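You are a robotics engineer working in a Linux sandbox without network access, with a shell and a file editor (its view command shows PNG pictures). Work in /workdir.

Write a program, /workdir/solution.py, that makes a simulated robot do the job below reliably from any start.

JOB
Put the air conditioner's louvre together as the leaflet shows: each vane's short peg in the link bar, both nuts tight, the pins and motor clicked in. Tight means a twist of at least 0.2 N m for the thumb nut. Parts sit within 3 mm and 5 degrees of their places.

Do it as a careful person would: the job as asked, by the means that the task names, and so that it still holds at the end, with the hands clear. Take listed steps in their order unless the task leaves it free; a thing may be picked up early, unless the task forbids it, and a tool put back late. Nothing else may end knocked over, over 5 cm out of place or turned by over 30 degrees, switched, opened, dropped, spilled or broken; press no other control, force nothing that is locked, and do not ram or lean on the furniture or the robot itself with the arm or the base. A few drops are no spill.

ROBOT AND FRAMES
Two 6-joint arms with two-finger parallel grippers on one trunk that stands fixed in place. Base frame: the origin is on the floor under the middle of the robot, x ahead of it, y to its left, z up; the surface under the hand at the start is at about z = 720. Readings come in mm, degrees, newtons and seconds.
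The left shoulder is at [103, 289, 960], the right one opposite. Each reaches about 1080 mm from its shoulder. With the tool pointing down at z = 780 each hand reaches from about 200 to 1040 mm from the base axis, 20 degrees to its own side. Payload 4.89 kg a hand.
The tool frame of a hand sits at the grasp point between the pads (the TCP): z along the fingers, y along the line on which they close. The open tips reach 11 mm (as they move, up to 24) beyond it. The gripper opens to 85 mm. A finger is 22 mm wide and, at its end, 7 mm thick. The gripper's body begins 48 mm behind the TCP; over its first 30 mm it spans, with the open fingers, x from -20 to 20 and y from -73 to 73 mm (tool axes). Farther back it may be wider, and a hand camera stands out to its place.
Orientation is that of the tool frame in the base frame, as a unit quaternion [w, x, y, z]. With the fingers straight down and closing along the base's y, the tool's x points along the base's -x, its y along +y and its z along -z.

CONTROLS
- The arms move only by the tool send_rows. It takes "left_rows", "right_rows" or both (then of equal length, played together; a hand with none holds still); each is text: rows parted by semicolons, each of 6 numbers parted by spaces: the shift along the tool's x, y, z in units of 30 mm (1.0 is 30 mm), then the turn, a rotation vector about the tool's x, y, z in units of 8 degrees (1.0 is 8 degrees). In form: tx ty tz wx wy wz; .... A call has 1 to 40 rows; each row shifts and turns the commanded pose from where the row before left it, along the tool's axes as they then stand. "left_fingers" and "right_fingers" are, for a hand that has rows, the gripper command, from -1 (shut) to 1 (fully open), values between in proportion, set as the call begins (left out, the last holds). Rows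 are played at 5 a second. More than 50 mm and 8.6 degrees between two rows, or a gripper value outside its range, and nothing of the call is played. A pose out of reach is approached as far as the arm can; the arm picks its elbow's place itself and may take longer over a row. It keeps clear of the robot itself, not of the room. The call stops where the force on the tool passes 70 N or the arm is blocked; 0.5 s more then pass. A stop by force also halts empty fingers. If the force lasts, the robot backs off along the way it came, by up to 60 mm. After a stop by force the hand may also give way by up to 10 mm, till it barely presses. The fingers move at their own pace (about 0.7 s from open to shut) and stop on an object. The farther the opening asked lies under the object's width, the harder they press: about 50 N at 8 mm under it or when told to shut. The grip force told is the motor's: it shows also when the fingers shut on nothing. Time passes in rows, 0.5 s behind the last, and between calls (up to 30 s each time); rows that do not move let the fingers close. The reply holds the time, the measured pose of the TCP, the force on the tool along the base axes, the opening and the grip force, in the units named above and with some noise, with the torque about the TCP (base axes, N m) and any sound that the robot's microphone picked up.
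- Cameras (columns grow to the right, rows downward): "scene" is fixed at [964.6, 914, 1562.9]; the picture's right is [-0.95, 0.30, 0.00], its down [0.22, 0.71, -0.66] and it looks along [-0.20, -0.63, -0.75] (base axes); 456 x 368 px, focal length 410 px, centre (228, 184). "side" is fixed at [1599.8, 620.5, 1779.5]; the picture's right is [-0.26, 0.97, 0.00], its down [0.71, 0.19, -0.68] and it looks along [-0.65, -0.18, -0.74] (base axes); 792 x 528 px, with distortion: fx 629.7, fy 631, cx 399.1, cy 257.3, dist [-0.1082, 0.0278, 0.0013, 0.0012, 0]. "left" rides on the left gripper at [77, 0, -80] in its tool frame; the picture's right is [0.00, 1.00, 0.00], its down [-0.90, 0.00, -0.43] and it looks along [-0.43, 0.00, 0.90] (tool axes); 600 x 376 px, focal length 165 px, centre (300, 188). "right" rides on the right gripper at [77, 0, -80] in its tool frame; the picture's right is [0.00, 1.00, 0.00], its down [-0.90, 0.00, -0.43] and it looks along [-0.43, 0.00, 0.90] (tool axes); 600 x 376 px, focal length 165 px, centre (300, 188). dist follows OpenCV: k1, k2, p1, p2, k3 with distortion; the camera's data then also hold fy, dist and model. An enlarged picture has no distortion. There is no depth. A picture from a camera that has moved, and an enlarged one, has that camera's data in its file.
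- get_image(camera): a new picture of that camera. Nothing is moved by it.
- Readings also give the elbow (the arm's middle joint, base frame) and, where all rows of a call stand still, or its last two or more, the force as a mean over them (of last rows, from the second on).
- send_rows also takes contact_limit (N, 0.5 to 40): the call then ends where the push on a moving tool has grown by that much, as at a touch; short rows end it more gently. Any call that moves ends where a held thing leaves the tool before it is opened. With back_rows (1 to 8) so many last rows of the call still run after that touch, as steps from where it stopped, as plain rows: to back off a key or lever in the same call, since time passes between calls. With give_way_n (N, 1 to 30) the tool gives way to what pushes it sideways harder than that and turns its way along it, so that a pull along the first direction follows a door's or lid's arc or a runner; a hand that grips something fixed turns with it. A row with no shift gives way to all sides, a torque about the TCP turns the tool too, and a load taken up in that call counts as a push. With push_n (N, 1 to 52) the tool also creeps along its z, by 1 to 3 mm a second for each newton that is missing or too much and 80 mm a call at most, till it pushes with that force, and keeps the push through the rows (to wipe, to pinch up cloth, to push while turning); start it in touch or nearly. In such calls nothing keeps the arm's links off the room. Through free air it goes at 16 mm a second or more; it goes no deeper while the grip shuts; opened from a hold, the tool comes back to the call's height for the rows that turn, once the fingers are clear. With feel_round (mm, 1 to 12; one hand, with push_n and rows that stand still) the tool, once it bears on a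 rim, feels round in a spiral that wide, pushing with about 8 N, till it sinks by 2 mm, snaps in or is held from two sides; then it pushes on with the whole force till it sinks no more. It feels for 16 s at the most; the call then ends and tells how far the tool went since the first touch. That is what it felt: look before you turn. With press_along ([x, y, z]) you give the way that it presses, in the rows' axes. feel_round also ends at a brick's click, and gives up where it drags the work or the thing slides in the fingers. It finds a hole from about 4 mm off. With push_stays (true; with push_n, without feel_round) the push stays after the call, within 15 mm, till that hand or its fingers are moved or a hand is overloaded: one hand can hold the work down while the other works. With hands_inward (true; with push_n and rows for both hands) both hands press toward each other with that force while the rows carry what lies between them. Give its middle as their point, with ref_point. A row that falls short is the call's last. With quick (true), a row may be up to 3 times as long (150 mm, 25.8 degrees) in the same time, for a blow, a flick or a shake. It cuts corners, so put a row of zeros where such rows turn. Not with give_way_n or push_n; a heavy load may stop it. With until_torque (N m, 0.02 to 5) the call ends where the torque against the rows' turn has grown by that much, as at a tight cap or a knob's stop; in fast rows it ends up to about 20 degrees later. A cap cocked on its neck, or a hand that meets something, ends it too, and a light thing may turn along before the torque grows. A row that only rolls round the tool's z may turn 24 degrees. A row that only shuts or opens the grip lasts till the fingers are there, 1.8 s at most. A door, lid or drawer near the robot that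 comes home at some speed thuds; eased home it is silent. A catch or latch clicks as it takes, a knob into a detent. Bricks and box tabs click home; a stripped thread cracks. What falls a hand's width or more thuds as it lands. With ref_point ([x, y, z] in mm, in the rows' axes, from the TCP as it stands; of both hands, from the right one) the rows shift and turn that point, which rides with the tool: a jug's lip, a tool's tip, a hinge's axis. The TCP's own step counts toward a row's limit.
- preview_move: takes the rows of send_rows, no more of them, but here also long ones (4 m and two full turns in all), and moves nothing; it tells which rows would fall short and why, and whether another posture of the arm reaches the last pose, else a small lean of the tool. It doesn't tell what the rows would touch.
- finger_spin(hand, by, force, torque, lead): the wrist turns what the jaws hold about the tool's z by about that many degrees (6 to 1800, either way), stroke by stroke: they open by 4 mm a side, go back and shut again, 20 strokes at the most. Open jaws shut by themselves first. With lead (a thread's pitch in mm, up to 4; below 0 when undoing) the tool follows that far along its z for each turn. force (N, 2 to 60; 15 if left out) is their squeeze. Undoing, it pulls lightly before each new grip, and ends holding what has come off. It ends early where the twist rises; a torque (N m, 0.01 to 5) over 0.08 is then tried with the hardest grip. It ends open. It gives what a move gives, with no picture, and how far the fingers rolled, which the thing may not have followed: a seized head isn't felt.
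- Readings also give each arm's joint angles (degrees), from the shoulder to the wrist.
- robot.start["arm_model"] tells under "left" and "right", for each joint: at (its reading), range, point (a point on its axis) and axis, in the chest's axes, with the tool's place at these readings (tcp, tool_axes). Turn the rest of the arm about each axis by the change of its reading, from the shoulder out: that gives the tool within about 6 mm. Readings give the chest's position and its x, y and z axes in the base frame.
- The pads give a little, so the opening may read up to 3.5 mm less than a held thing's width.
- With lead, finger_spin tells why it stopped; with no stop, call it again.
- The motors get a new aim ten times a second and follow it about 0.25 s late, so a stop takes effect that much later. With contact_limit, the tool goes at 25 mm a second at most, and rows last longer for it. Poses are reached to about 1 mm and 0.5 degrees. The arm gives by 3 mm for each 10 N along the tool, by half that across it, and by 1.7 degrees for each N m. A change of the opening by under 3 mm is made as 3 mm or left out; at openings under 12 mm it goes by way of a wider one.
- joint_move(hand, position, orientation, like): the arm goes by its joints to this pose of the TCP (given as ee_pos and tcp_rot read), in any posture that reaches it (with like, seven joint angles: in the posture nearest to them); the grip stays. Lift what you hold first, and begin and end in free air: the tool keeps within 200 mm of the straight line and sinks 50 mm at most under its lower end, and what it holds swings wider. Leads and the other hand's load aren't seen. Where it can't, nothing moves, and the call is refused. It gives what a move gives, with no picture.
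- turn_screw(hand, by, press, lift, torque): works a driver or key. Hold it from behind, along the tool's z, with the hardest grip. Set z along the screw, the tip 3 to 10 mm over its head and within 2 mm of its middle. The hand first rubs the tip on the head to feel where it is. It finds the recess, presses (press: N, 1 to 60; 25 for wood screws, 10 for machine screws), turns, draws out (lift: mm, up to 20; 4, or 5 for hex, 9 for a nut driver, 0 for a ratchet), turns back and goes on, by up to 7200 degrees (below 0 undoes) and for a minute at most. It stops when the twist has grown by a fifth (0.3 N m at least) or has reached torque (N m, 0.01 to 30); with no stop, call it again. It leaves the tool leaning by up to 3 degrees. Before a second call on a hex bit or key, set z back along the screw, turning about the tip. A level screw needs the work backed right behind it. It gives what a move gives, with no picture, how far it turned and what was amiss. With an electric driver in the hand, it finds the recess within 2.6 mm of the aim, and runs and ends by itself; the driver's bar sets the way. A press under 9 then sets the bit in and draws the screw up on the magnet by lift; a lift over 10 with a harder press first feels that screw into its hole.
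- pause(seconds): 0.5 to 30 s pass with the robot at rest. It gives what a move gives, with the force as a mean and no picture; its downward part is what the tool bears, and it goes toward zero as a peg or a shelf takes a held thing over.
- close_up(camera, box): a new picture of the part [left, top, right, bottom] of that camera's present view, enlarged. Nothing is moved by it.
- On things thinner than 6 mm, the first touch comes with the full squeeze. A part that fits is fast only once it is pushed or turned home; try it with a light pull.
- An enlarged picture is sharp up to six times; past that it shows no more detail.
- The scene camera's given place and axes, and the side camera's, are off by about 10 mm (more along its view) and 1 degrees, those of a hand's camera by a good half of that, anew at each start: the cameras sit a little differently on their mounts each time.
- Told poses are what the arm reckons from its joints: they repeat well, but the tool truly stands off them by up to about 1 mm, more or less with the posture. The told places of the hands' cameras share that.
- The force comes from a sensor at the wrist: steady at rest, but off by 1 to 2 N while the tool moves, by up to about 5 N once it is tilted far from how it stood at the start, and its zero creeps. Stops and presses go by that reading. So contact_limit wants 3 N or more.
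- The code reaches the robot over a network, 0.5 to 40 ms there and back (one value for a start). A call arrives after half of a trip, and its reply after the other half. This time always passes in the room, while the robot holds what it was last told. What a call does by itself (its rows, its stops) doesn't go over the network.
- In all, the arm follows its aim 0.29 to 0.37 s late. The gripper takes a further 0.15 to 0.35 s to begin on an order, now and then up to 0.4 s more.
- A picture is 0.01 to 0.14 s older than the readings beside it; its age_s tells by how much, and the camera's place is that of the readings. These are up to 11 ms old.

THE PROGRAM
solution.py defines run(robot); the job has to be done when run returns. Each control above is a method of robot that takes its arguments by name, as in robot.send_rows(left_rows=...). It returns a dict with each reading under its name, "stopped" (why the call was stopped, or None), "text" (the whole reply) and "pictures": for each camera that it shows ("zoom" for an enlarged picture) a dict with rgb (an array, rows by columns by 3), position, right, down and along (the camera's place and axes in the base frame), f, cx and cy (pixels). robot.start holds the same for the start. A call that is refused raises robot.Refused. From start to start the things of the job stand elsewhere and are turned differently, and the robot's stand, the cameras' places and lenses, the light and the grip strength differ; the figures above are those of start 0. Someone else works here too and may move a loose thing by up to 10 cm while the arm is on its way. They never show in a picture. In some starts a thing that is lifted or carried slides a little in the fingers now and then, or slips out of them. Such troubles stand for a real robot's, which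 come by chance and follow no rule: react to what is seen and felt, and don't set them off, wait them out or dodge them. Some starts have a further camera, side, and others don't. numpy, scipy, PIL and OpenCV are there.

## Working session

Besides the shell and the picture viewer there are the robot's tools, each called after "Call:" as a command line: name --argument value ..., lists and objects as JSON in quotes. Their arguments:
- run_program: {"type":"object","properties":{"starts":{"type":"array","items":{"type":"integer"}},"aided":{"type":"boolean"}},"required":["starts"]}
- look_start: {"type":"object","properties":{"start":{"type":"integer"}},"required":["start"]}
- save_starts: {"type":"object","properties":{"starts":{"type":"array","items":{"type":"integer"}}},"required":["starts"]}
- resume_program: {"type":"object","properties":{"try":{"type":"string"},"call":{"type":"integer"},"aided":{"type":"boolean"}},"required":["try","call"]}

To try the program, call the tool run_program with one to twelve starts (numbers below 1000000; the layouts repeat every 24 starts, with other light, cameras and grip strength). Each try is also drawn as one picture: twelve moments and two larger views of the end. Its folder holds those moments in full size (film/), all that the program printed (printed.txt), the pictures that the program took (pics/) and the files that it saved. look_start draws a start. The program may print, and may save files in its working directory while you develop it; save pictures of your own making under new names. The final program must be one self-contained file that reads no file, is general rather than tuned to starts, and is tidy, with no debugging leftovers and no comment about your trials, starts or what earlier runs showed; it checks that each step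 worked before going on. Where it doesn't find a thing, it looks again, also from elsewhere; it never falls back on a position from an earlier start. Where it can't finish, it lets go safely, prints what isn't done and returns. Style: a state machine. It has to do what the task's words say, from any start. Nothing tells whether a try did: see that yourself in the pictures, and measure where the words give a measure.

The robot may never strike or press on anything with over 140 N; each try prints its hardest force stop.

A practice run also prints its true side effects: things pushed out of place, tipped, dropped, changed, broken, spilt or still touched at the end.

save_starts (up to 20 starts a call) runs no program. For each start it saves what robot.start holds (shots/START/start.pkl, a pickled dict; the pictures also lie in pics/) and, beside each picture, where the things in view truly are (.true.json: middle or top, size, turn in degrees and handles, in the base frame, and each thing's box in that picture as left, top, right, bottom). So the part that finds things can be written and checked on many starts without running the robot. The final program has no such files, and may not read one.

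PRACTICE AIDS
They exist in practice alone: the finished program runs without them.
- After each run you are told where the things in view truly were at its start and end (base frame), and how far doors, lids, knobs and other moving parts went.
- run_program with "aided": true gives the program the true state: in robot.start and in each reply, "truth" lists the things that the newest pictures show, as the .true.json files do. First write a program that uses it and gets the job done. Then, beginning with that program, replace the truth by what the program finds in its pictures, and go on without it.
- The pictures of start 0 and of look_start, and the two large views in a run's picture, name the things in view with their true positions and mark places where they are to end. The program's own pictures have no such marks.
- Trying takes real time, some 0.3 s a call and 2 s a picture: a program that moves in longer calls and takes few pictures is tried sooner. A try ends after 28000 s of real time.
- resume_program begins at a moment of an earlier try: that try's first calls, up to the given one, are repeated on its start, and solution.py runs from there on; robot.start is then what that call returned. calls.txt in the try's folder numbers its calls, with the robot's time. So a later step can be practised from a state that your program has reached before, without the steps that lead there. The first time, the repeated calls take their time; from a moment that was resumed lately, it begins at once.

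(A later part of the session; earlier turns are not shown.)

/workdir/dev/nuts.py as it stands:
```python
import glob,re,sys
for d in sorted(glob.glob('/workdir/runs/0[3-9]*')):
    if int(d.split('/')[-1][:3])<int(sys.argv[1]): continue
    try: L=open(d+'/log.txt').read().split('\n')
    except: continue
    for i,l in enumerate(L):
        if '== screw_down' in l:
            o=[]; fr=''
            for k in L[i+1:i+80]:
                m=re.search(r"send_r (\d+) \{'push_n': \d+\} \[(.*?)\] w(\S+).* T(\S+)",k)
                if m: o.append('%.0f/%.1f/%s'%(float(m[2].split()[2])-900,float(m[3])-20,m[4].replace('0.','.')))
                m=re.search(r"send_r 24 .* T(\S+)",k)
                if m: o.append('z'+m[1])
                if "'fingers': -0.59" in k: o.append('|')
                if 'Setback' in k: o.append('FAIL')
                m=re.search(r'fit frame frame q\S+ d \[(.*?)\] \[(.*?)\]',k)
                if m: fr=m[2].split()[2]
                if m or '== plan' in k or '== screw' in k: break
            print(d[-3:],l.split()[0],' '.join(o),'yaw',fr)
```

View /workdir/v/a.png

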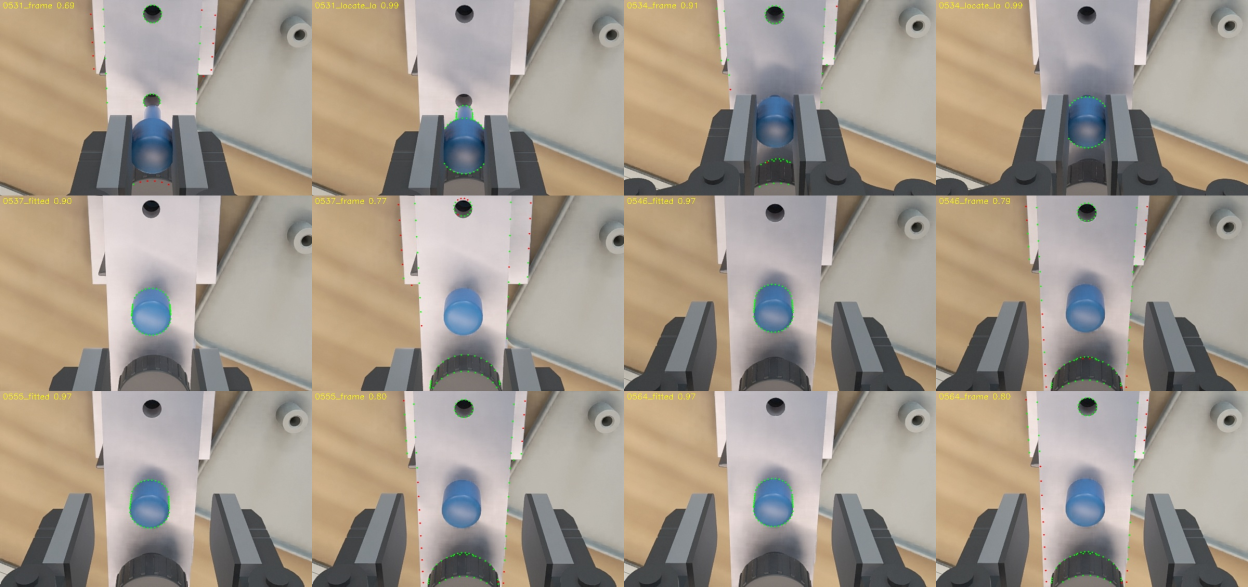

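```bash
cd /workdir && wc -l src/*.py && cat src/70_job.py
```

```text
    24 src/00_header.py
    92 src/10_geometry.py
   182 src/20_shape.py
   215 src/25_models.py
   178 src/30_view.py
   210 src/35_search.py
   261 src/40_arm.py
   170 src/45_grasps.py
    59 src/50_planning.py
   218 src/55_cell.py
   316 src/60_plans.py
   393 src/65_skills.py
   250 src/70_job.py
  2568 total


# ---------------------------------------------------------------- the job

STRAIGHT = 3.0      # how far a vane may have swung at the end
PATIENCE = 24       # setbacks and detours that one step of the leaflet may take


class Job:
    """The assembly as a state machine: each state is a method that gives the next state, or None at the end."""

    def __init__(self, robot):
        self.robot, self.cell = robot, Cell(robot)
        self.wanted, self.pick = [], None       # the parts of which one is to be picked up next, and how
        self.is_clearing = False                # whether it is wanted because it lies in the way
        self.to_fit = True                      # whether it is to be fitted, or only moved
        self.inserted, self.securings = False, 0    # how far the part of this step has come
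        self.is_tight = False
        self.askew = []                         # where along the frame vanes have swung too far
        self.offset = None                      # its pose from its place
        self.troubles = self.fumbles = 0        # in this step, and with the part now in hand
        self.last_seen, self.has_searched = None, False       # where the part of this step was last seen

    step = property(lambda self: LEAFLET[self.cell.steps_done])
    holder = property(lambda self: next((arm for arm in self.cell.arms if arm.load), None))

    def run(self):
        state = self.calibrate
        while state and self.troubles < PATIENCE:
            try:
                state = state()
            except (Setback, self.robot.Refused) as trouble:
                print(f"Setback: {trouble}")
                self.troubles += 1
                state = self.recover
        if state:
            self.give_up()

    def calibrate(self):
        for arm in self.cell.arms:
            if not arm.is_calibrated:
                arm.grip(OPEN)
                arm.calibrate()
            if not arm.is_calibrated:
                self.cell.go(arm, np.r_[PARKED, 50 * (self.troubles % 5 - 2)])
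                raise Setback(f"the {arm.name} camera does not make out its fingers")
        return self.survey

    def survey(self):
        self.cell.survey()
        self.has_searched = False
        return self.plan

    def plan(self):
        """Decides what the next step of the leaflet calls for."""
        cell = self.cell
        if cell.steps_done == len(LEAFLET):
            return self.review
        if self.inserted:
            return self.check
        if not is_within_reach(cell, cell.frame.pose):
            return self.fetch_frame
        kind, place = self.step
        obstacles = in_the_way(cell, kind, cell.frame.pose @ place)
        self.wanted, self.is_clearing = obstacles[:1] or cell.all_of(kind), bool(obstacles)
        if not self.wanted and self.has_searched:
            raise Setback(f"no {kind.name} is in sight")
        return self.choose if self.wanted else self.search

    def search(self):
        """Looks closely at place after place, till it finds the part that the survey has missed."""
        cell, kind = self.cell, self.step[0]
        self.troubles += 3
        self.has_searched = True
        for spot in cell.hiding_places(cell.trays[kind is VANE].pose.p if self.last_seen is None else self.last_seen):
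            if any(part.support > FAIR for part in cell.inspect(spot, kind)):
                break
        return self.plan

    def fetch_frame(self):
        self.troubles += 1
        slide(self.cell, self.cell.frame, frame_shift(self.cell))
        return self.plan

    def choose(self):
        """Looks closely at the wanted parts till there is one that can be picked up."""
        cell, kind, seen = self.cell, self.wanted[0].kind, []
        target = cell.frame.pose @ self.step[1] if kind is self.step[0] else None

        def bother(part):
            reach = np.linalg.norm(part.middle - cell.nearest_arm(part.middle).base)
            return reach + 200 * is_covered(cell, part) - 300 * part.support

        for thing in sorted(self.wanted, key=bother):
            if all(np.linalg.norm(thing.middle - part.middle) > 15 for part in seen):
                self.last_seen, parts = thing.middle, cell.inspect(thing.middle, kind)
                if self.is_clearing:
                    parts = [part for part in parts if np.linalg.norm(part.middle - thing.middle) < 40]
                else:
                    parts = [part for part in parts
                             if part.support > FAIR or self.has_searched and cell.is_near_tray(part, 15)]
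                self.pick, self.to_fit = parts and best_pick(cell, parts, target), bool(target)
                if self.pick:
                    return self.take
                seen += parts
        self.wanted = sorted((part for part in seen if part in cell.parts), key=lambda part: -part.support)
        if not self.wanted and (self.has_searched or self.is_clearing):
            raise Setback(f"the {kind.name} is not where it was seen")
        return self.make_room if self.wanted else self.search

    def make_room(self):
        """Moves a part that cannot be picked up for fitting as it lies."""
        self.troubles += 1
        self.pick, self.to_fit = best_pick(self.cell, self.wanted, None), False
        if self.pick:
            return self.take
        for part in self.wanted:
            shift = tray_shift(self.cell, part)
            if shift is not None:
                slide(self.cell, self.cell.trays[1], shift)
                return self.plan
        for part in self.wanted:
            plan = part.support > FAIR and best_drag(self.cell, part)
            if plan:
                drag(self.cell, *plan)
                part.pose = part.pose.shifted(plan[2])
                return self.plan
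        raise Setback(f"no hand gets at the {self.wanted[0].kind.name}")

    def take(self):
        self.fumbles = 0
        pick_up(self.cell, self.pick)
        return self.carry

    def carry(self):
        """Passes the part from hand to hand till it is held for fitting."""
        arm = self.holder
        if not self.to_fit or self.fumbles > 3:
            lay_down(self.cell, arm)
            return self.plan
        target = self.cell.frame.pose @ self.step[1]
        if seats(arm, arm.load, arm.grasp, target):
            return self.fit
        self.fumbles += 0.5
        self.to_fit = hand_over(self.cell, arm, target)
        self.troubles += not self.to_fit
        return self.carry

    def fit(self):
        for arm in self.cell.arms:
            arm.has_heard_snap = False
        self.inserted, self.securings, self.is_tight = True, 0, False
        insert(self.cell, self.holder, self.step[1])
        return self.check

    def check(self):
        """Measures where the part sits in the frame."""
        cell, (kind, place) = self.cell, self.step
        self.offset = measure_fitted(cell, kind, place)
        if self.offset is None:
            self.inserted = False
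            raise Setback(f"the {kind.name} is not seen in its place")
        is_seated = (self.offset.p[2] < 2 and np.linalg.norm(self.offset.p[:2]) < 2.2
                     and (kind in ROUND or Pose().gap_to(self.offset)[1] < 5))
        if kind is NUT and not (is_seated and self.is_tight):
            return self.screw_down
        if kind in (PIN, MOTOR) and self.securings < 3:
            if not (is_seated and self.securings and any(arm.has_heard_snap for arm in cell.arms)):
                return self.click_in
        if not is_seated:
            self.inserted = False
            cell.parts.append(Thing(kind, cell.frame.pose @ place @ self.offset))
            raise Setback(f"the {kind.name} does not sit right")
        cell.tick_off()
        cell.tried, self.inserted, self.troubles = [], False, 0
        self.last_seen, self.has_searched = None, False
        print(f"Done: {kind.name} ({cell.steps_done} of {len(LEAFLET)})")
        return self.plan

    def screw_down(self):
        self.troubles += 3 * bool(self.securings)
        self.securings += 1
        tighten(self.cell, self.step[1], self.offset)
        self.is_tight = True
        return self.check

    def click_in(self):
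        self.securings += 1
        press_home(self.cell, *self.step, self.offset)
        return self.check

    def recover(self):
        """Gets both hands clear, and goes on with what is still in them."""
        cell = self.cell
        for arm in sorted(cell.arms, key=lambda arm: bool(arm.load)):
            if arm.load and not arm.is_holding:
                arm.load, self.last_seen = None, arm.load_pose.p
            back_out(cell, arm)
        if not cell.frame:
            return self.calibrate
        is_routine = self.troubles % 3 > 0
        if cell.is_frame_lost and is_routine:
            cell.find_frame()
        if self.holder:
            self.inserted, self.fumbles = False, self.fumbles + 1
            return self.carry
        is_known = (cell.steps_done == len(LEAFLET) or self.inserted
                    or len(cell.all_of(self.step[0])) == cell.missing(self.step[0]))
        return self.plan if is_known and is_routine else self.survey

    def review(self):
        """Measures whether the vanes have stayed straight while the other parts went in."""
        swings = measure_swings(self.cell)
        self.askew = [x for x in swings if abs(swings[x]) > STRAIGHT]
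        if self.askew:
            return self.straighten
        return self.put_back if self.cell.displaced() else self.finish

    def straighten(self):
        self.troubles += 3
        for x in self.askew:
            straighten(self.cell, Pose([x, 0, 0]))
        return self.review

    def put_back(self):
        self.troubles += 1
        put_back(self.cell)
        return self.review

    def finish(self):
        for arm in self.cell.arms:
            self.cell.park(arm)
        print("The louvre is together.")

    def give_up(self):
        """Puts down what is held and back what was slid, gets the hands clear and tells what is left to do."""
        cell = self.cell
        actions = [*itertools.product((back_out, lay_down), cell.arms), (put_back,),
                   *((Cell.park, arm) for arm in cell.arms)]
        for action, *arguments in actions:
            try:
                action(cell, *arguments)
            except (Setback, self.robot.Refused) as trouble:
                print(f"Setback: {trouble}")
        left = [kind.name for kind, _ in LEAFLET[cell.steps_done:]] or ["setting the vanes straight"]
        print("Not done:", ", ".join(left + [f"putting back the {thing.kind.name}" for thing in cell.displaced()]))


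def run(robot):
    Job(robot).run()
```

```bash
cd /workdir && cat src/65_skills.py
```

```text
# ---------------------------------------------------------------- measuring at close range

def corners_of(shape, pose, margin=6):
    """Points that a picture has to take in to show the whole body."""
    balls = placed(evenly(shape.balls, 60), pose)
    return (balls[:, None, :3] + (balls[:, 3:, None] + margin) * np.vstack([np.eye(3), -np.eye(3)])).reshape(-1, 3)


def check_hold(arm):
    if not -3.5 < arm.width - arm.grasp.width < 2.5:
        raise Setback(f"the {arm.load.name} is not in the {arm.name} hand as it should be")


def locate_load(arm, tool, view, slack):
    """The pose of the arm's load in a picture of either hand. The load may have slid or swung between the pads."""
    pose, quality = track(arm.load.shape, tool @ arm.grasp.pose.inverse(), [view], slack, tool.shifted(18 * tool.z),
                          [turn(EY, pitch) for pitch in np.arange(-40, 41, 2.5)],
                          grid(np.arange(-12, 12.1, 1), [0], np.arange(-6, 12.1, 1)))
    if quality < DOUBTFUL:
        raise Setback(f"the {arm.load.name} is not seen in the {arm.name} hand")
    return pose


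def measure_load(arm, view):
    """Finds from a picture of the hand's own camera how the load sits in the fingers, unless these hide it."""
    check_hold(arm)
    if samples_seen(arm.load.shape, arm.load_pose, [view]) >= 20:
        arm.grasp = Grasp(arm.grasp.grip, locate_load(arm, view.tool, view, IN_HAND).inverse() @ view.tool)


def look_at_load(arm, screens=()):
    measure_load(arm, arm.look_at(corners_of(arm.load.shape, arm.load_pose), screens))


def measure_frame(cell, view, place):
    """Renews the frame's pose from what the picture shows round that place in it; gives whether it shows enough."""
    frame = cell.frame
    if samples_seen(*frame.body, [view]) < 25:
        return False
    turns = [turn(EZ, yaw) for yaw in range(-8, 9)]
    pose, quality = track(*frame.body, [view], ON_TABLE, frame.pose @ place, turns, NUDGES)
    if quality < DOUBTFUL + 0.1 or likeliest(frame.kind, pose, [view], 50) is not pose:
        cell.is_frame_lost = True
        raise Setback("the frame is not where it was")
    frame.pose = Pose(pose.p, turn(EZ, bearing(pose.x)))
    return True


def measure_fitted(cell, kind, place):
    """Looks at the part at that place, if need be from several sides; gives its pose from the place, or None."""
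    middle, view = (cell.frame.pose @ place)(kind.shape.bounds[0]), None
    arm = min(cell.arms, key=lambda arm: np.linalg.norm(arm.pose.p - middle))
    for margin in (35, 45, 60):
        if view or np.linalg.norm(arm.pose.p - middle) > 150:
            arm = cell.nearest_arm(middle)
            cell.travel(arm, cell.vantage(arm, middle, 200 + kind.shape.bounds[1], view))
        target = cell.frame.pose @ place
        view = arm.look_at(corners_of(kind.shape, target, margin), [(kind.shape, target)])
        if not measure_frame(cell, view, place):
            continue
        target, view.screens[1:] = cell.frame.pose @ place, cell.screens()
        rises = np.outer(np.arange(0, 11, 0.5), EZ)
        pose, quality = track(kind.shape, target, [view], IN_FRAME, target, [np.eye(3)], rises)
        if quality > DOUBTFUL:
            return target.inverse() @ likeliest(kind, pose, [view], 15)
    return None


def measure_swings(cell):
    """By how many degrees each of the fitted vanes has swung from its place, seen from behind the frame.

    A vane is measured only from aslant, since its thickness misleads when it is seen edge-on."""
    swings, middle = {x: [] for x in HOLES}, cell.frame.pose([0, BLADE[1], 70])
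    for along in (-0.4, 0, 0.4, 0.7, 0.2, -0.2, -0.7):
        arm = cell.nearest_arm(middle)
        cell.travel(arm, cell.vantage(arm, middle, 250, side=cell.frame.pose.R @ [along, 0.6, 1]))
        view = arm.look_at(cell.frame.pose(grid((-130, 130), (-20, 40), (0, RAIL_TOP))))
        measure_frame(cell, view, Pose())
        view.screens += cell.assembly()
        for x in HOLES:
            target = cell.frame.pose @ Pose([x, 0, 0])
            if 25 < angle_between((target.local(view.camera.p) - BLADE[1] * EY) * [1, 1, 0], EY) < 55:
                pose, quality = max((fit(VANE.shape, target @ Pose(R=turn(EZ, yaw)), [view], FINE[3:], ON_PIVOTS)
                                     for yaw in range(-9, 10, 3)), key=lambda option: option[1])
                if quality > FAIR:
                    swings[x].append(bearing(pose.x @ target.R))
        if all(swings.values()):
            return {x: np.mean(swings[x]) for x in HOLES}
    raise Setback("not all the vanes are seen in their places")


# ---------------------------------------------------------------- picking up, passing on and moving aside

SQUEEZE = {VANE: 6, LINK: 6}        # by how much the opening asked is too small, where not by the most
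HARD_SQUEEZE = 10
STILL = [np.zeros(6)]


def close_on(arm, kind, width, goal):
    """Goes the last of the way to a grasp, stopping at a touch, and shuts the fingers; backs off if that fails."""
    opening = arm.asked
    arm.arrive(goal.shifted(-24 * goal.z))
    left = arm.feel_toward(goal, 2.5)
    if left < 3.5:
        if left:
            arm.shift(-1.0 * goal.z)
        arm.grip(width - SQUEEZE.get(kind, HARD_SQUEEZE))
        if -3.5 < arm.width - width < 2.5:
            return
        arm.grip(opening)
    arm.shift(-BACK_OFF * goal.z, 12)
    raise Setback(f"the fingers did not get {'hold of' if left < 3.5 else 'down to'} the {kind.name}")


def let_go(arm, way):
    arm.grip(arm.width + 8)
    arm.load = None
    arm.shift(way, 10)


def pick_up(cell, pick):
    thing, arm, grasp = pick.thing, pick.arm, pick.grasp
    goal = thing.pose @ grasp.pose
    cell.tried.append(goal)
    cell.travel(arm, goal.shifted(-BACK_OFF * goal.z), pick.opening)
    view = arm.look_at(corners_of(*thing.body), cell.bodies(without=thing))
    pose, quality = fit(thing.kind.shape, thing.pose, [view], FINE[1:], (1, 1, 0.4, 2, 2, 2), Pose(goal.p))
    if quality < 0.6 * thing.support:
        raise Setback(f"the {thing.kind.name} is no longer where it was seen")
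    close_on(arm, thing.kind, grasp.width, goal.shifted(pose(grasp.tips) - thing.pose(grasp.tips)))
    cell.parts.remove(thing)
    arm.load, arm.grasp = thing.kind, Grasp(grasp.grip, pose.inverse() @ arm.pose)
    if arm.shift(20 * EZ, 5, contact_limit=20) or arm.shift(way_up(cell, arm), 20):
        cell.parts.append(thing)
        let_go(arm, -BACK_OFF * goal.z)
        raise Setback(f"the {thing.kind.name} did not come up")
    look_at_load(arm)


def hand_over(cell, giver, target):
    """Passes the load to the other hand; gives whether there was a way to do so."""
    taker, kind = cell.other(giver), giver.load
    for _ in range(3):
        plan = next_pass(cell, giver, target)
        if plan is None:
            return False
        taking, pose = plan
        cell.travel(giver, pose @ giver.grasp.pose)
        look_at_load(giver)
        goal = giver.load_pose @ taking.pose
        if hands_gap(giver.grasp, taking) > 1 and taker.reaches(goal, -BACK_OFF * goal.z):
            break
    else:
        raise Setback(f"the {kind.name} does not keep its place in the {giver.name} hand")
    for _ in range(2):
        cell.travel(taker, goal.shifted(-BACK_OFF * goal.z), taking.width + 2 * MARGINS[0])
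        view = taker.look_at(corners_of(kind.shape, giver.load_pose, 10), [(giver.hand, giver.pose)])
        pose = locate_load(giver, giver.pose, view, IN_OTHER_HAND)
        giver.grasp = Grasp(giver.grasp.grip, pose.inverse() @ giver.pose)
        aimed_at, goal = goal, pose @ taking.pose
        if max(aimed_at.gap_to(goal)) < 4:
            break
    if hands_gap(giver.grasp, taking) < 0:
        raise Setback(f"the hands have no room to pass the {kind.name} on")
    close_on(taker, kind, taking.width, goal)
    taker.load, taker.grasp = kind, Grasp(taking.grip, pose.inverse() @ taker.pose)
    let_go(giver, -BACK_OFF * giver.pose.z)
    cell.park(giver)
    look_at_load(taker)
    return True


def lay_down(cell, arm):
    if not arm.load:
        return
    goal = resting_place(cell, arm)
    cell.travel(arm, goal.shifted(BACK_OFF * EZ))
    arm.feel_toward(goal.shifted(-1.5 * EZ), 4)
    cell.parts.append(Thing(arm.load, arm.load_pose))
    let_go(arm, BACK_OFF * EZ)


def drag(cell, arm, pose, shift):
    """Sets the fingertips on a thing and drags it along."""
    cell.tried.append(pose.shifted(shift))
    cell.travel(arm, pose.shifted(BACK_OFF * EZ), STRADDLE)
    arm.arrive(pose.shifted(12 * EZ))
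    if arm.feel_toward(pose.shifted(-8 * EZ), 1.0):
        arm.shift(-1.7 * EZ, 0.5)
        arm.shift(shift, 2.5, contact_limit=15)
    arm.shift(4 * EZ, 1)
    arm.grip(STRADDLE + 7)      # in case that it has wedged itself between the fingers
    arm.shift(BACK_OFF * EZ, 15)


def slide(cell, thing, shift):
    """Takes the frame by a post, or the vane tray by a socket, and slides it over the table."""
    arm, width, grasp = best_handle(cell, thing, shift)
    riders = [part for part in cell.parts if thing.kind is VANE_TRAY and is_over(thing, part.middle)]

    def look():
        view = arm.look_at(thing.pose(grasp.p + grid((-80, 80), (-80, 80), (-120, 20))), cell.bodies(without=thing))
        if thing is cell.frame:
            measure_frame(cell, view, Pose(grasp.p))
        else:
            remeasure(thing, [view])

    cell.tried.append(thing.pose @ grasp)
    cell.travel(arm, (thing.pose @ grasp).shifted(70 * EZ), width + 2 * MARGINS[0])
    look()
    close_on(arm, thing.kind, width, thing.pose @ grasp)
    start = arm.pose.p
    arm.shift(shift, 4, contact_limit=25)
    moved = (arm.pose.p - start) * [1, 1, 0]
    for rider in (thing, *riders):
        rider.pose = rider.pose.shifted(moved)
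    cell.shifts[thing.kind.name] = cell.shifts.get(thing.kind.name, 0) + moved
    let_go(arm, 70 * EZ)
    look()


def put_back(cell):
    for thing in cell.displaced():
        slide(cell, thing, -cell.shifts[thing.kind.name])


def draw_out(arm, way):
    """Stops pushing and moves the hand that way, unless something holds it back; gives whether it came free."""
    arm.aim = arm.pose
    arm.follow([], rest=2)
    return not arm.shift(way, 4, contact_limit=TOUCH + 1)


def back_out(cell, arm):
    """Takes a hand that is close to something a little away: along its fingers or upward, as there is more room."""
    arm.aim = arm.pose
    if cell.clearance(arm, arm.joints) > ROOM:
        return
    options = []
    for way in (-BACK_OFF * arm.pose.z, BACK_OFF * EZ):
        stops = [arm.solve(arm.pose.shifted(share * way)) for share in (0.15, 0.4, 1)]
        if all(joints is not None for joints in stops):
            options.append((sum(cell.clearance(arm, joints) for joints in stops), way))
    if options:
        way = max(options, key=lambda option: option[0])[1]
        if not draw_out(arm, way):
            let_go(arm, -BACK_OFF * arm.pose.z)


# ---------------------------------------------------------------- fitting

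ENTRY = {LINK: CHANNEL_DEPTH, VANE: 16, RAIL: 22, NUT: 12, PIN: SHANK, MOTOR: SHANK}      # height at the first touch
ENTERED = {LINK: 2.5, VANE: 2.5, RAIL: 2.5, NUT: 8.5, PIN: 11, MOTOR: 11}       # height at which the hand may let go
PROBES = ((0, 0), (0, 0), (1.5, 0), (-1.5, 0), (0, 1.3), (0, -1.3))             # where it is tried, from its place
LOOKOUTS = {VANE: ((0, 0), (-65, 12), (70, 12)), RAIL: ((120, 50), (-120, 50), (70, 12), (-65, 12))}     # aside, up
SNUG, TIGHT = 0.06, 0.32        # N m
HOLD_DOWN = 25                  # the push that keeps the frame from turning along with a nut
NUT_GRIP_HEIGHT = 10            # of the fingertips over the foot of the nut


def lookout(cell, arm, seat):
    """Where the load hangs, from its seat, while the camera sees it and the seat: over it, or else beside it."""
    height = ENTRY[arm.load] + 7
    for aside, rise in LOOKOUTS.get(arm.load, ()):
        offset = aside * cell.frame.pose.y + (height + rise) * EZ
        tool = (seat @ arm.grasp.pose).shifted(offset)
        eye, marks = map(cell.frame.pose.local, (tool(CAMERA_MOUNT.p), seat.p + np.array([8 * EZ, offset])))
        if (arm.reaches(tool, (CLEAR_OF_FRAME[arm.load] - offset[2]) * EZ)
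                and gap_to_shapes(arm.balls(arm.solve(tool)), cell.surroundings) > ROOM
                and not cell.frame.kind.shape.hides(eye, marks, 2).any()):
            return offset
    return height * EZ


def look_at_seat(cell, arm, place):
    """Measures the load and the frame round its place in one picture; gives the pose in which the load is to end."""
    shape = arm.load.shape
    around = np.vstack([corners_of(shape, arm.load_pose), corners_of(shape, cell.frame.pose @ place, 35)])
    view = arm.look_at(around, cell.screens())
    measure_load(arm, view)
    view.screens.append((shape, arm.load_pose))
    measure_frame(cell, view, place)
    return cell.frame.pose @ place


def line_up(cell, arm, place):
    """Brings the load close to its place; gives the place as it is turned for this grasp."""
    kind = arm.load
    seat = min(seats(arm, kind, arm.grasp, cell.frame.pose @ place),
               key=lambda pose: abs(arm.solve(pose @ arm.grasp.pose)[5]))
    low, place = lookout(cell, arm, seat), cell.frame.pose.inverse() @ seat
    cell.travel(arm, (seat @ arm.grasp.pose).shifted([*low[:2], max(low[2], CLEAR_OF_FRAME[kind])]))
    arm.arrive((look_at_seat(cell, arm, place) @ arm.grasp.pose).shifted(low))
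    look_at_seat(cell, arm, place)
    return place


def rolls(*stretches):
    """Twists that roll the tool, from pairs of degrees a row and number of rows."""
    return [np.r_[0, 0, 0, 0, 0, np.radians(angle)] for angle, count in stretches for _ in range(count)]


def insert(cell, arm, place):
    """Lowers the load into its place and lets go of it. Where it lands on the rim, it is lifted and aimed anew."""
    kind, place = arm.load, line_up(cell, arm, place)

    def height():
        return (cell.frame.pose @ place).local(arm.load_pose.p)[2]

    for probe in PROBES:
        goal = (cell.frame.pose @ place @ arm.grasp.pose).shifted(cell.frame.pose.R[:, :2] @ probe)
        arm.arrive(goal.shifted((ENTRY[kind] + 3) * EZ))
        arm.feel_toward(goal.shifted(-3 * EZ), 2, 12)
        if kind in (VANE, NUT) and ENTERED[kind] < height() < max(ENTRY[kind] - 6, 11):
            arm.press(4 if kind is VANE else 10, rolls((1.5, 7), (-1.5, 14), (1.5, 7)))
        look_at_seat(cell, arm, place)
        excess = height() - ENTRY[kind]
        if height() < ENTERED[kind] or not draw_out(arm, (3 - excess) * EZ):
            let_go(arm, 45 * EZ)
            return
        if abs(excess) < 4:     # it stood on the rim, which tells its distance better than the picture does
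            sight = arm.load_pose.p - arm.pose(arm.mount.p)
            arm.grasp = Grasp(arm.grasp.grip, arm.load_pose.shifted(-excess * sight / sight[2]).inverse() @ arm.pose)
    raise Setback(f"the {kind.name} did not go in")


def over_place(cell, place, height):
    """An arm, and the pose of its tool straight over a place in the frame with the fingers closing across the frame."""
    poses = [cell.frame.pose @ pointing_down(place.p + height * EZ, facing) for facing in (0, 180)]
    options = [(arm.pose.gap_to(pose), arm, pose) for arm in cell.arms for pose in poses if arm.reaches(pose, 30 * EZ)]
    if not options:
        raise Setback("no hand reaches over the frame")
    return min(options, key=lambda option: sum(option[0]))[1:]


def twist_tight(arm, seat):
    """Grips the nut and turns it on; gives whether it resisted enough before the fingers had slid down to the rail."""
    zero, twist = arm.read("wrist_torque")[2], 0.0
    arm.grip(GRIPS[NUT][0].width - HARD_SQUEEZE)
    for _ in range(8):
        arm.press(HOLD_DOWN, 3 * STILL + rolls((0.5, 8 if twist > 2 * SNUG else 14)))
        twist, height = arm.read("wrist_torque")[2] - zero, seat.local(arm.pose.p)[2] - fingertip(arm.width)
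        if twist > TIGHT or height < 5 or not arm.is_holding:
            break
    arm.grip(arm.width + 8)
    arm.shift((NUT_GRIP_HEIGHT - height) * EZ, 4)
    return twist > TIGHT and height > 2


def tighten(cell, place, offset):
    """Spins down the nut that sits at that offset from its place, then turns it on till the wrist feels it tight."""
    width = GRIPS[NUT][0].width
    arm, pose = over_place(cell, place, offset.p[2] + NUT_GRIP_HEIGHT + fingertip(width))
    pose = pose.shifted(cell.frame.pose.R @ (offset.p * [1, 1, 0]))
    cell.travel(arm, pose.shifted(30 * EZ), width + 10)
    if arm.feel_toward(pose, 3) > 3:
        raise Setback("the fingers did not get down to the thumb nut")
    for _ in range(4):
        if arm.call("finger_spin", hand=arm.name, by=1080, lead=1.0, torque=SNUG, force=15)["stopped"]:
            break
    arm.unwind()
    is_tight = any(twist_tight(arm, cell.frame.pose @ place) for _ in range(4))
    arm.shift(45 * EZ, 10)
    if not is_tight:
        raise Setback("the thumb nut did not come tight")


def press_home(cell, kind, place, offset):
    """Presses with the shut fingertips on the head of the pin or motor that sits at that offset from its place."""
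    arm, pose = over_place(cell, place, offset.p[2] + GRIPS[kind][0].high + fingertip(0))
    cell.travel(arm, pose.shifted(15 * EZ), 0)
    arm.feel_toward(pose.shifted(-3 * EZ), 2)
    arm.feel_toward(pose.shifted(-18 * EZ), 1, 40)      # slowly, since the hand springs on as the part snaps in
    for force in (25, 40, 51):
        arm.press(force, 6 * STILL)
    arm.shift(10 * EZ, 5)
    arm.shift(20 * EZ, width=40)


def straighten(cell, place):
    """Swings the vane at that place straight, by shutting the fingers on its blade where that should be."""
    arm, pinch = best_pinch(cell, place)
    back = Pose(-BACK_OFF * EZ)
    cell.travel(arm, cell.frame.pose @ pinch @ back, PINCH_OPENING)
    arm.arrive(cell.frame.pose @ pinch @ Pose(-24 * EZ))
    measure_frame(cell, arm.look_at(cell.frame.pose(place.p + grid((-60, 60), (-20, 40), (60, 150)))), place)
    arm.arrive(cell.frame.pose @ pinch @ Pose(-24 * EZ))
    if arm.feel_toward(cell.frame.pose @ pinch, 2.5) < 3:
        arm.grip(0)
        arm.grip(PINCH_OPENING)
    arm.straight(arm.aim @ back, 8)
```

```bash
cd /workdir && cat src/40_arm.py && python3 dev/nuts.py 33 | head -70
```

```text
# ---------------------------------------------------------------- hands and arms

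OPEN = 85.0
PAD_WIDTH, PAD_LENGTH, PAD_THICKNESS, PAD_SKIN = 21.8, 37.3, 6.75, 1.65
CAMERA_MOUNT = Pose([76.7, 0, -79.7], Rotation.from_rotvec([-19.95, -19.95, 88.38], degrees=True).as_matrix())
CAMERA_SIZE, CAMERA_FOCUS, SHARPEST_ZOOM = np.array([600, 376]), 165.2, 6.0

UPPER_ARM, FOREARM, WRIST_OFFSET, WRIST_LINK, TOOL_LENGTH = 425.0, 392.0, 134.0, 100.0, 242.0
RIGHT_BASE = np.array([60.0, -420.0, 960.0])
JOINT_RANGES = np.array([[-100, 115], [-60, 110], [10, 160], [-60, 265], [12, 165], [-172, 172]], float)


def fingertip(width):
    """How far the tips reach beyond the TCP at this opening; the fingers swing on 57 mm links."""
    return np.sqrt(57.15 ** 2 - (width / 2 - 5.7) ** 2) - 32.35


@functools.lru_cache(None)
def hand_shape(width):
    """The gripper at an opening: its solids, and the edges of the pads that its own camera sees."""
    hand, tip, side = Shape(grain=2.5), fingertip(width), PAD_WIDTH / 2
    root = tip - PAD_LENGTH
    for sign in (-1, 1):
        inner, skin, outer = sign * (width / 2 + np.array([0, PAD_SKIN, PAD_THICKNESS]))
        for x, near, far, back, front in ((side, 0, PAD_THICKNESS, root, tip), (7, 3, 13.5, root, tip - 5.5),
                                          (14, 0.5, 34, root - 21, root - 1)):
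            ys = sorted(sign * (width / 2 + np.array([near, far])))
            hand.solid([-x, ys[0], back], [x, ys[1], front])
        ys = sorted(sign * np.array([width / 4 + 3, max(62, width / 2 + 32)]))
        hand.solid([-20, ys[0], -85], [20, ys[1], root - 19])
        hand.line([side, skin, root + 1], [side, skin, tip - 5], EX, EX, 2, -sign * EY)
        hand.line([side, outer, root + 1], [side, outer, tip - 5], EX, EX, 2)
        hand.line([-side, inner, root + 1], [-side, inner, tip - 5], -sign * EY, -sign * EY, 2, sign * EY)
        hand.line([5 - side, inner, tip], [side - 5, inner, tip], EZ, -sign * EY, 1, sign * EY)
        hand.line([side, skin + sign / 2, root], [side, outer - sign / 2, root], EX, EX, 0.7, -EZ)
    hand.solid([-18, -30, -90], [18, 30, -48])
    hand.solid([-42, -42, -175], [42, 42, -88])
    hand.solid([-64, -18, -122], [-32, 18, -63])
    hand.solid([40, -10, -126], [80, 10, -100])
    hand.solid([84, -18, -116], [104, 18, -72])
    hand.solid([64, -18, -116], [90, 18, -90])
    return hand


@functools.lru_cache(None)
def hand_balls(width, margin=0.0):
    """Balls that fill the gripper, and points round its pads when these are that much wider and longer."""
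    side, tip = PAD_WIDTH / 2 + margin, fingertip(width) + margin
    ys = np.outer([-1, 1], [width / 2, width / 2 + PAD_THICKNESS]).ravel()
    points = np.vstack([grid([-side, side], ys, np.arange(tip, tip - PAD_LENGTH, -2.5), [0]),
                        grid(np.linspace(-side, side, 10), ys, [tip], [0])])
    return np.vstack([hand_shape(width).balls, points])


def viewpoint(target, camera_bearing, distance, lean=0.0, above_axis=12.0):
    """The tool pose whose camera sees the target from that distance, well above the fingers.

    The line of sight is lean degrees off the vertical, pointing toward the camera's bearing."""
    across = heading(camera_bearing - 90)
    sight = turn(across, lean) @ -EZ
    along = turn(across, -above_axis) @ sight
    camera = Pose(target - distance * sight, axes_from(along, np.cross(along, across)))
    return camera @ CAMERA_MOUNT.inverse()


class Arm:
    """One arm with its gripper and camera. The left arm is the mirror image of the right one."""

    def __init__(self, robot, name, readings):
        self.robot, self.name, self.readings = robot, name, readings
        self.mirror = np.array([1.0, -1.0 if name == "left" else 1.0, 1.0])
        self.base = RIGHT_BASE * self.mirror
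        self.mount, self.is_calibrated = CAMERA_MOUNT, False
        self.aim = self.pose                    # the commanded pose, from which the next rows start
        self.asked = OPEN                       # the commanded opening
        self.load, self.grasp = None, None      # the held part's kind, and how it is held
        self.has_heard_snap = False

    # readings

    def read(self, key):
        return np.array(self.readings[f"{self.name}_{key}"], float)

    @property
    def pose(self):
        return Pose(self.read("ee_pos"), Rotation.from_quat(np.roll(self.read("tcp_rot"), -1)).as_matrix())

    @property
    def joints(self):
        return np.delete(self.read("joint angles"), 2)

    @property
    def width(self):
        return float(self.read("grip_width"))

    @property
    def is_holding(self):
        return self.width > self.asked + 1.5

    @property
    def hand(self):
        return hand_shape(round(self.width * 2) / 2)

    @property
    def load_pose(self):
        return self.pose @ self.grasp.pose.inverse()

    # kinematics

    def solve(self, pose, spare=0.0):
        """The joint angles that give this tool pose with the elbow up and that much of their ranges spare, or None."""
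        x, z = pose.x * self.mirror, pose.z * self.mirror
        wrist = pose.p * self.mirror - RIGHT_BASE - TOOL_LENGTH * z
        radius = np.hypot(*wrist[:2])
        if radius < 2 * WRIST_OFFSET:
            return None
        swing = np.arctan2(wrist[1], wrist[0]) - np.arcsin(WRIST_OFFSET / radius)
        cos, sin = np.cos(swing), np.sin(swing)
        ahead, aside = z[0] * cos + z[1] * sin, z[1] * cos - z[0] * sin
        pitch = np.arctan2(-ahead, -z[2])
        out = wrist[0] * cos + wrist[1] * sin - WRIST_LINK * np.cos(pitch)
        up = wrist[2] + WRIST_LINK * np.sin(pitch)
        bend = (out ** 2 + up ** 2 - UPPER_ARM ** 2 - FOREARM ** 2) / (2 * UPPER_ARM * FOREARM)
        if abs(bend) > 1:
            return None
        elbow = np.arccos(bend)
        shoulder = np.arctan2(out, up) - np.arctan2(FOREARM * np.sin(elbow), UPPER_ARM + FOREARM * bend)
        inward = np.array([-cos * np.cos(pitch), -sin * np.cos(pitch), np.sin(pitch)])
        roll = np.arctan2(z @ np.cross(inward, x), x @ inward)
        joints = np.degrees([swing, shoulder, elbow, shoulder + elbow - pitch, np.arccos(np.clip(aside, -1, 1)), roll])
        return joints if np.minimum(joints - JOINT_RANGES[:, 0], JOINT_RANGES[:, 1] - joints).min() > spare else None

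    def reaches(self, pose, back, spare=0.0):
        """Whether the tool gets to that pose, and to where it is when shifted by back."""
        joints = [self.solve(pose, spare), self.solve(pose.shifted(back), spare)]
        return all(angles is not None for angles in joints) and np.abs(joints[0] - joints[1]).max() < 60

    def posture(self, joints):
        """The tool's pose at these joint angles, and balls along the links."""
        swing, shoulder, elbow, wrist_bend, wrist_turn, roll = joints
        ahead, aside = heading(swing), heading(swing + 90)
        upper, fore, link = (ahead * np.sin(a) + EZ * np.cos(a) for a in
                             np.radians([shoulder, shoulder + elbow, shoulder + elbow - wrist_bend + 90]))
        at_elbow = RIGHT_BASE + UPPER_ARM * upper
        at_forearm = at_elbow + FOREARM * fore
        at_bend = at_forearm + WRIST_OFFSET * aside
        wrist = at_bend + WRIST_LINK * link
        z = turn(link, -wrist_turn) @ aside
        x = turn(z, roll) @ -link
        links = ((at_elbow, at_elbow + 140 * aside, 65), (at_elbow, at_forearm, 50),
                 (at_forearm - 20 * aside, at_bend, 46), (at_bend - 15 * link, wrist, 46),
                 (wrist - 15 * z, wrist + 90 * z, 44))
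        balls = [[*(a + (b - a) * share) * self.mirror, radius] for a, b, radius in links
                 for share in np.linspace(0, 1, int(np.linalg.norm(b - a) / radius) + 2)]
        x, z = x * self.mirror, z * self.mirror
        return Pose(wrist * self.mirror + TOOL_LENGTH * z, np.column_stack([x, np.cross(z, x), z])), np.array(balls)

    def balls(self, joints, width=None, loaded=True):
        """Balls that fill the links, the hand and its load."""
        pose, links = self.posture(joints)
        groups = [links, placed((self.hand if width is None else hand_shape(width)).balls, pose)]
        if loaded and self.load:
            groups.append(placed(self.load.shape.balls, pose @ self.grasp.pose.inverse()))
        return np.vstack(groups)

    # calls

    def call(self, control, **arguments):
        reply = getattr(self.robot, control)(**arguments)
        if "clock" in reply:
            self.readings.update(reply)
            self.has_heard_snap |= "snap" in reply["text"]
        return reply

    def send(self, twists, width=None, **options):
        """Plays twists (mm, radians) as rows; gives why the robot stopped early, or None."""
        rows = [" ".join(f"{v:.5f}" for v in twist / np.repeat([30, np.radians(8)], 3)) for twist in twists]
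        if width is not None:
            self.asked = float(np.clip(width, 0, OPEN))
            options[f"{self.name}_fingers"] = 2 * self.asked / OPEN - 1
        for first in range(0, len(rows), 40):
            stopped = self.call("send_rows", **{f"{self.name}_rows": ";".join(rows[first:first + 40])},
                                **options)["stopped"]
            if stopped:
                return stopped
        return None

    def follow(self, poses, rest=0, **options):
        """Plays the poses as rows. The arm stands a little off its aim at random, so the aim is averaged."""
        poses = [self.aim, *poses]
        stopped = self.send([a.twist_to(b) for a, b in zip(poses, poses[1:])] + [np.zeros(6)] * rest, **options)
        lost = stopped or max(poses[-1].gap_to(self.pose)) > 1.8
        self.aim = self.pose if lost else poses[-1].toward(self.pose, 0.25)
        return stopped

    def straight(self, goal, step=ROW_SHIFT, **options):
        distance, angle = self.aim.gap_to(goal)
        count = int(max(distance / step, angle / ROW_TURN)) + 1
        return self.follow([self.aim.toward(goal, (i + 1) / count) for i in range(count)], **options)

    def shift(self, by, step=ROW_SHIFT, **options):
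        return self.straight(self.aim.shifted(by), step, **options)

    def arrive(self, goal, step=25.0):
        """Goes straight to the goal through free air, and makes sure that it is there."""
        for _ in range(3):
            stopped = self.straight(goal, step, rest=1)
            if stopped:
                raise Setback(f"the {self.name} hand was held up: {stopped}")
            if self.pose.gap_to(goal)[0] < 1.2:
                return
        if self.pose.gap_to(goal)[0] > 2:
            raise Setback(f"the {self.name} hand falls short")

    def feel_toward(self, goal, step=3.0, limit=TOUCH):
        """Goes gently toward the goal till the hand touches something; gives the distance that is left."""
        return self.pose.gap_to(goal)[0] if self.straight(goal, step, contact_limit=limit) else 0.0

    def press(self, force, twists, **options):
        """Plays the twists while the tool pushes along its z with that force."""
        self.send(twists, push_n=force, **options)
        self.aim = self.pose

    def unwind(self):
        """Rolls the wrist back to the middle of its range."""
        self.aim = self.pose
        angles = np.linspace(0, -self.joints[5] * self.mirror[1], 24)[1:]
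        self.follow([self.aim @ Pose(R=turn(EZ, angle)) for angle in angles], rest=1)

    def grip(self, width):
        self.send([np.zeros(6)] * 4, width=width)

    # pictures

    def take_picture(self, box, screens=()):
        picture = self.call("close_up", camera=self.name, box=[float(v) for v in box])["pictures"]["zoom"]
        told = axes_from(picture["along"], picture["down"])
        tool = Pose(self.pose.p, told @ CAMERA_MOUNT.R.T)
        return View(picture, tool @ self.mount, tool, [(self.hand, tool), *screens])

    def look_at(self, points, screens=()):
        """A picture that is enlarged as far as it still shows all these points."""
        seen = (self.pose @ self.mount).local(points)
        pixels = np.clip(CAMERA_SIZE / 2 + CAMERA_FOCUS * seen[:, :2] / np.maximum(seen[:, 2:], 1), 0, CAMERA_SIZE)
        half = CAMERA_SIZE / 2 * max((np.ptp(pixels, axis=0) / CAMERA_SIZE).max(), 1 / SHARPEST_ZOOM)
        middle = np.clip((pixels.min(0) + pixels.max(0)) / 2, half, CAMERA_SIZE - half)
        return self.take_picture(np.clip([middle - half, middle + half], 0, CAMERA_SIZE).ravel(), screens)

    def calibrate(self):
        """Finds how the camera truly sits on the hand from pictures of the open fingers."""
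        views = [self.take_picture(box) for box in ([170, 190, 270, 310], [330, 190, 430, 310])]
        for view in views:
            view.camera, view.screens = Pose(), []
        hand, nominal = hand_shape(OPEN + 0.2), CAMERA_MOUNT.inverse()
        shifts = grid(np.arange(-15, 15.1, 0.75), np.arange(-15, 15.1, 0.75), np.arange(-24, 24.1, 1.5))
        scores = sum(view.agreement(hand, nominal, shifts, 2) for view in views)
        tool, quality = fit(hand, nominal.shifted(shifts[scores.argmax()]), views,
                            (1, 1, 0.7, 0.7, 0.5, 0.4, 0.3, 0.3, 0.3), (30, 30, 30, 4, 4, 4))
        self.mount, self.is_calibrated = tool.inverse(), quality > SURE
121 [483] z0.00 | 10/5.5/.16 10/5.5/.25 10/5.9/.28 9/5.9/.32 9/5.9/.36 yaw -0.39
121 [523] z0.00 | 11/6.3/.17 11/6.3/.20 11/6.6/.24 10/6.6/.28 10/6.6/.30 8/6.6/.24 7/6.6/.16 5/6.6/.04 | 1/5.9/.16 | 1/5.5/.50 | 1/5.5/.52 FAIL yaw 
121 [554] z0.00 | 9/6.3/.00 7/5.5/.09 5/5.9/.42 yaw -0.26
122 [371] z0.01 | 11/6.5/.40 yaw -0.25
122 [405] z0.01 | 12/5.8/.23 12/5.8/.31 11/5.8/.38 yaw 0.77
125 [359] z0.01 | 14/6.8/.11 11/6.5/.01 9/5.6/.14 8/5.6/.22 8/5.6/.25 8/5.9/.29 7/5.9/.32 6/5.9/.38 yaw 0.05
125 [400] z0.00 | 8/6.8/.10 3/6.5/.03 | 2/5.9/.43 | 2/5.6/.49 | 2/5.9/.38 FAIL yaw 
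125 [425] z0.02 | 14/5.9/.37 yaw 0.
128 [447] z0.01 | 12/6.0/.24 11/6.0/.25 11/6.0/.34 yaw 1.1
128 [484] z0.00 | 16/6.8/.21 16/6.8/.26 15/6.8/.22 14/6.8/.16 12/6.8/.04 10/6.0/-.06 8/6.0/.29 8/6.0/.33 yaw -0.12
```

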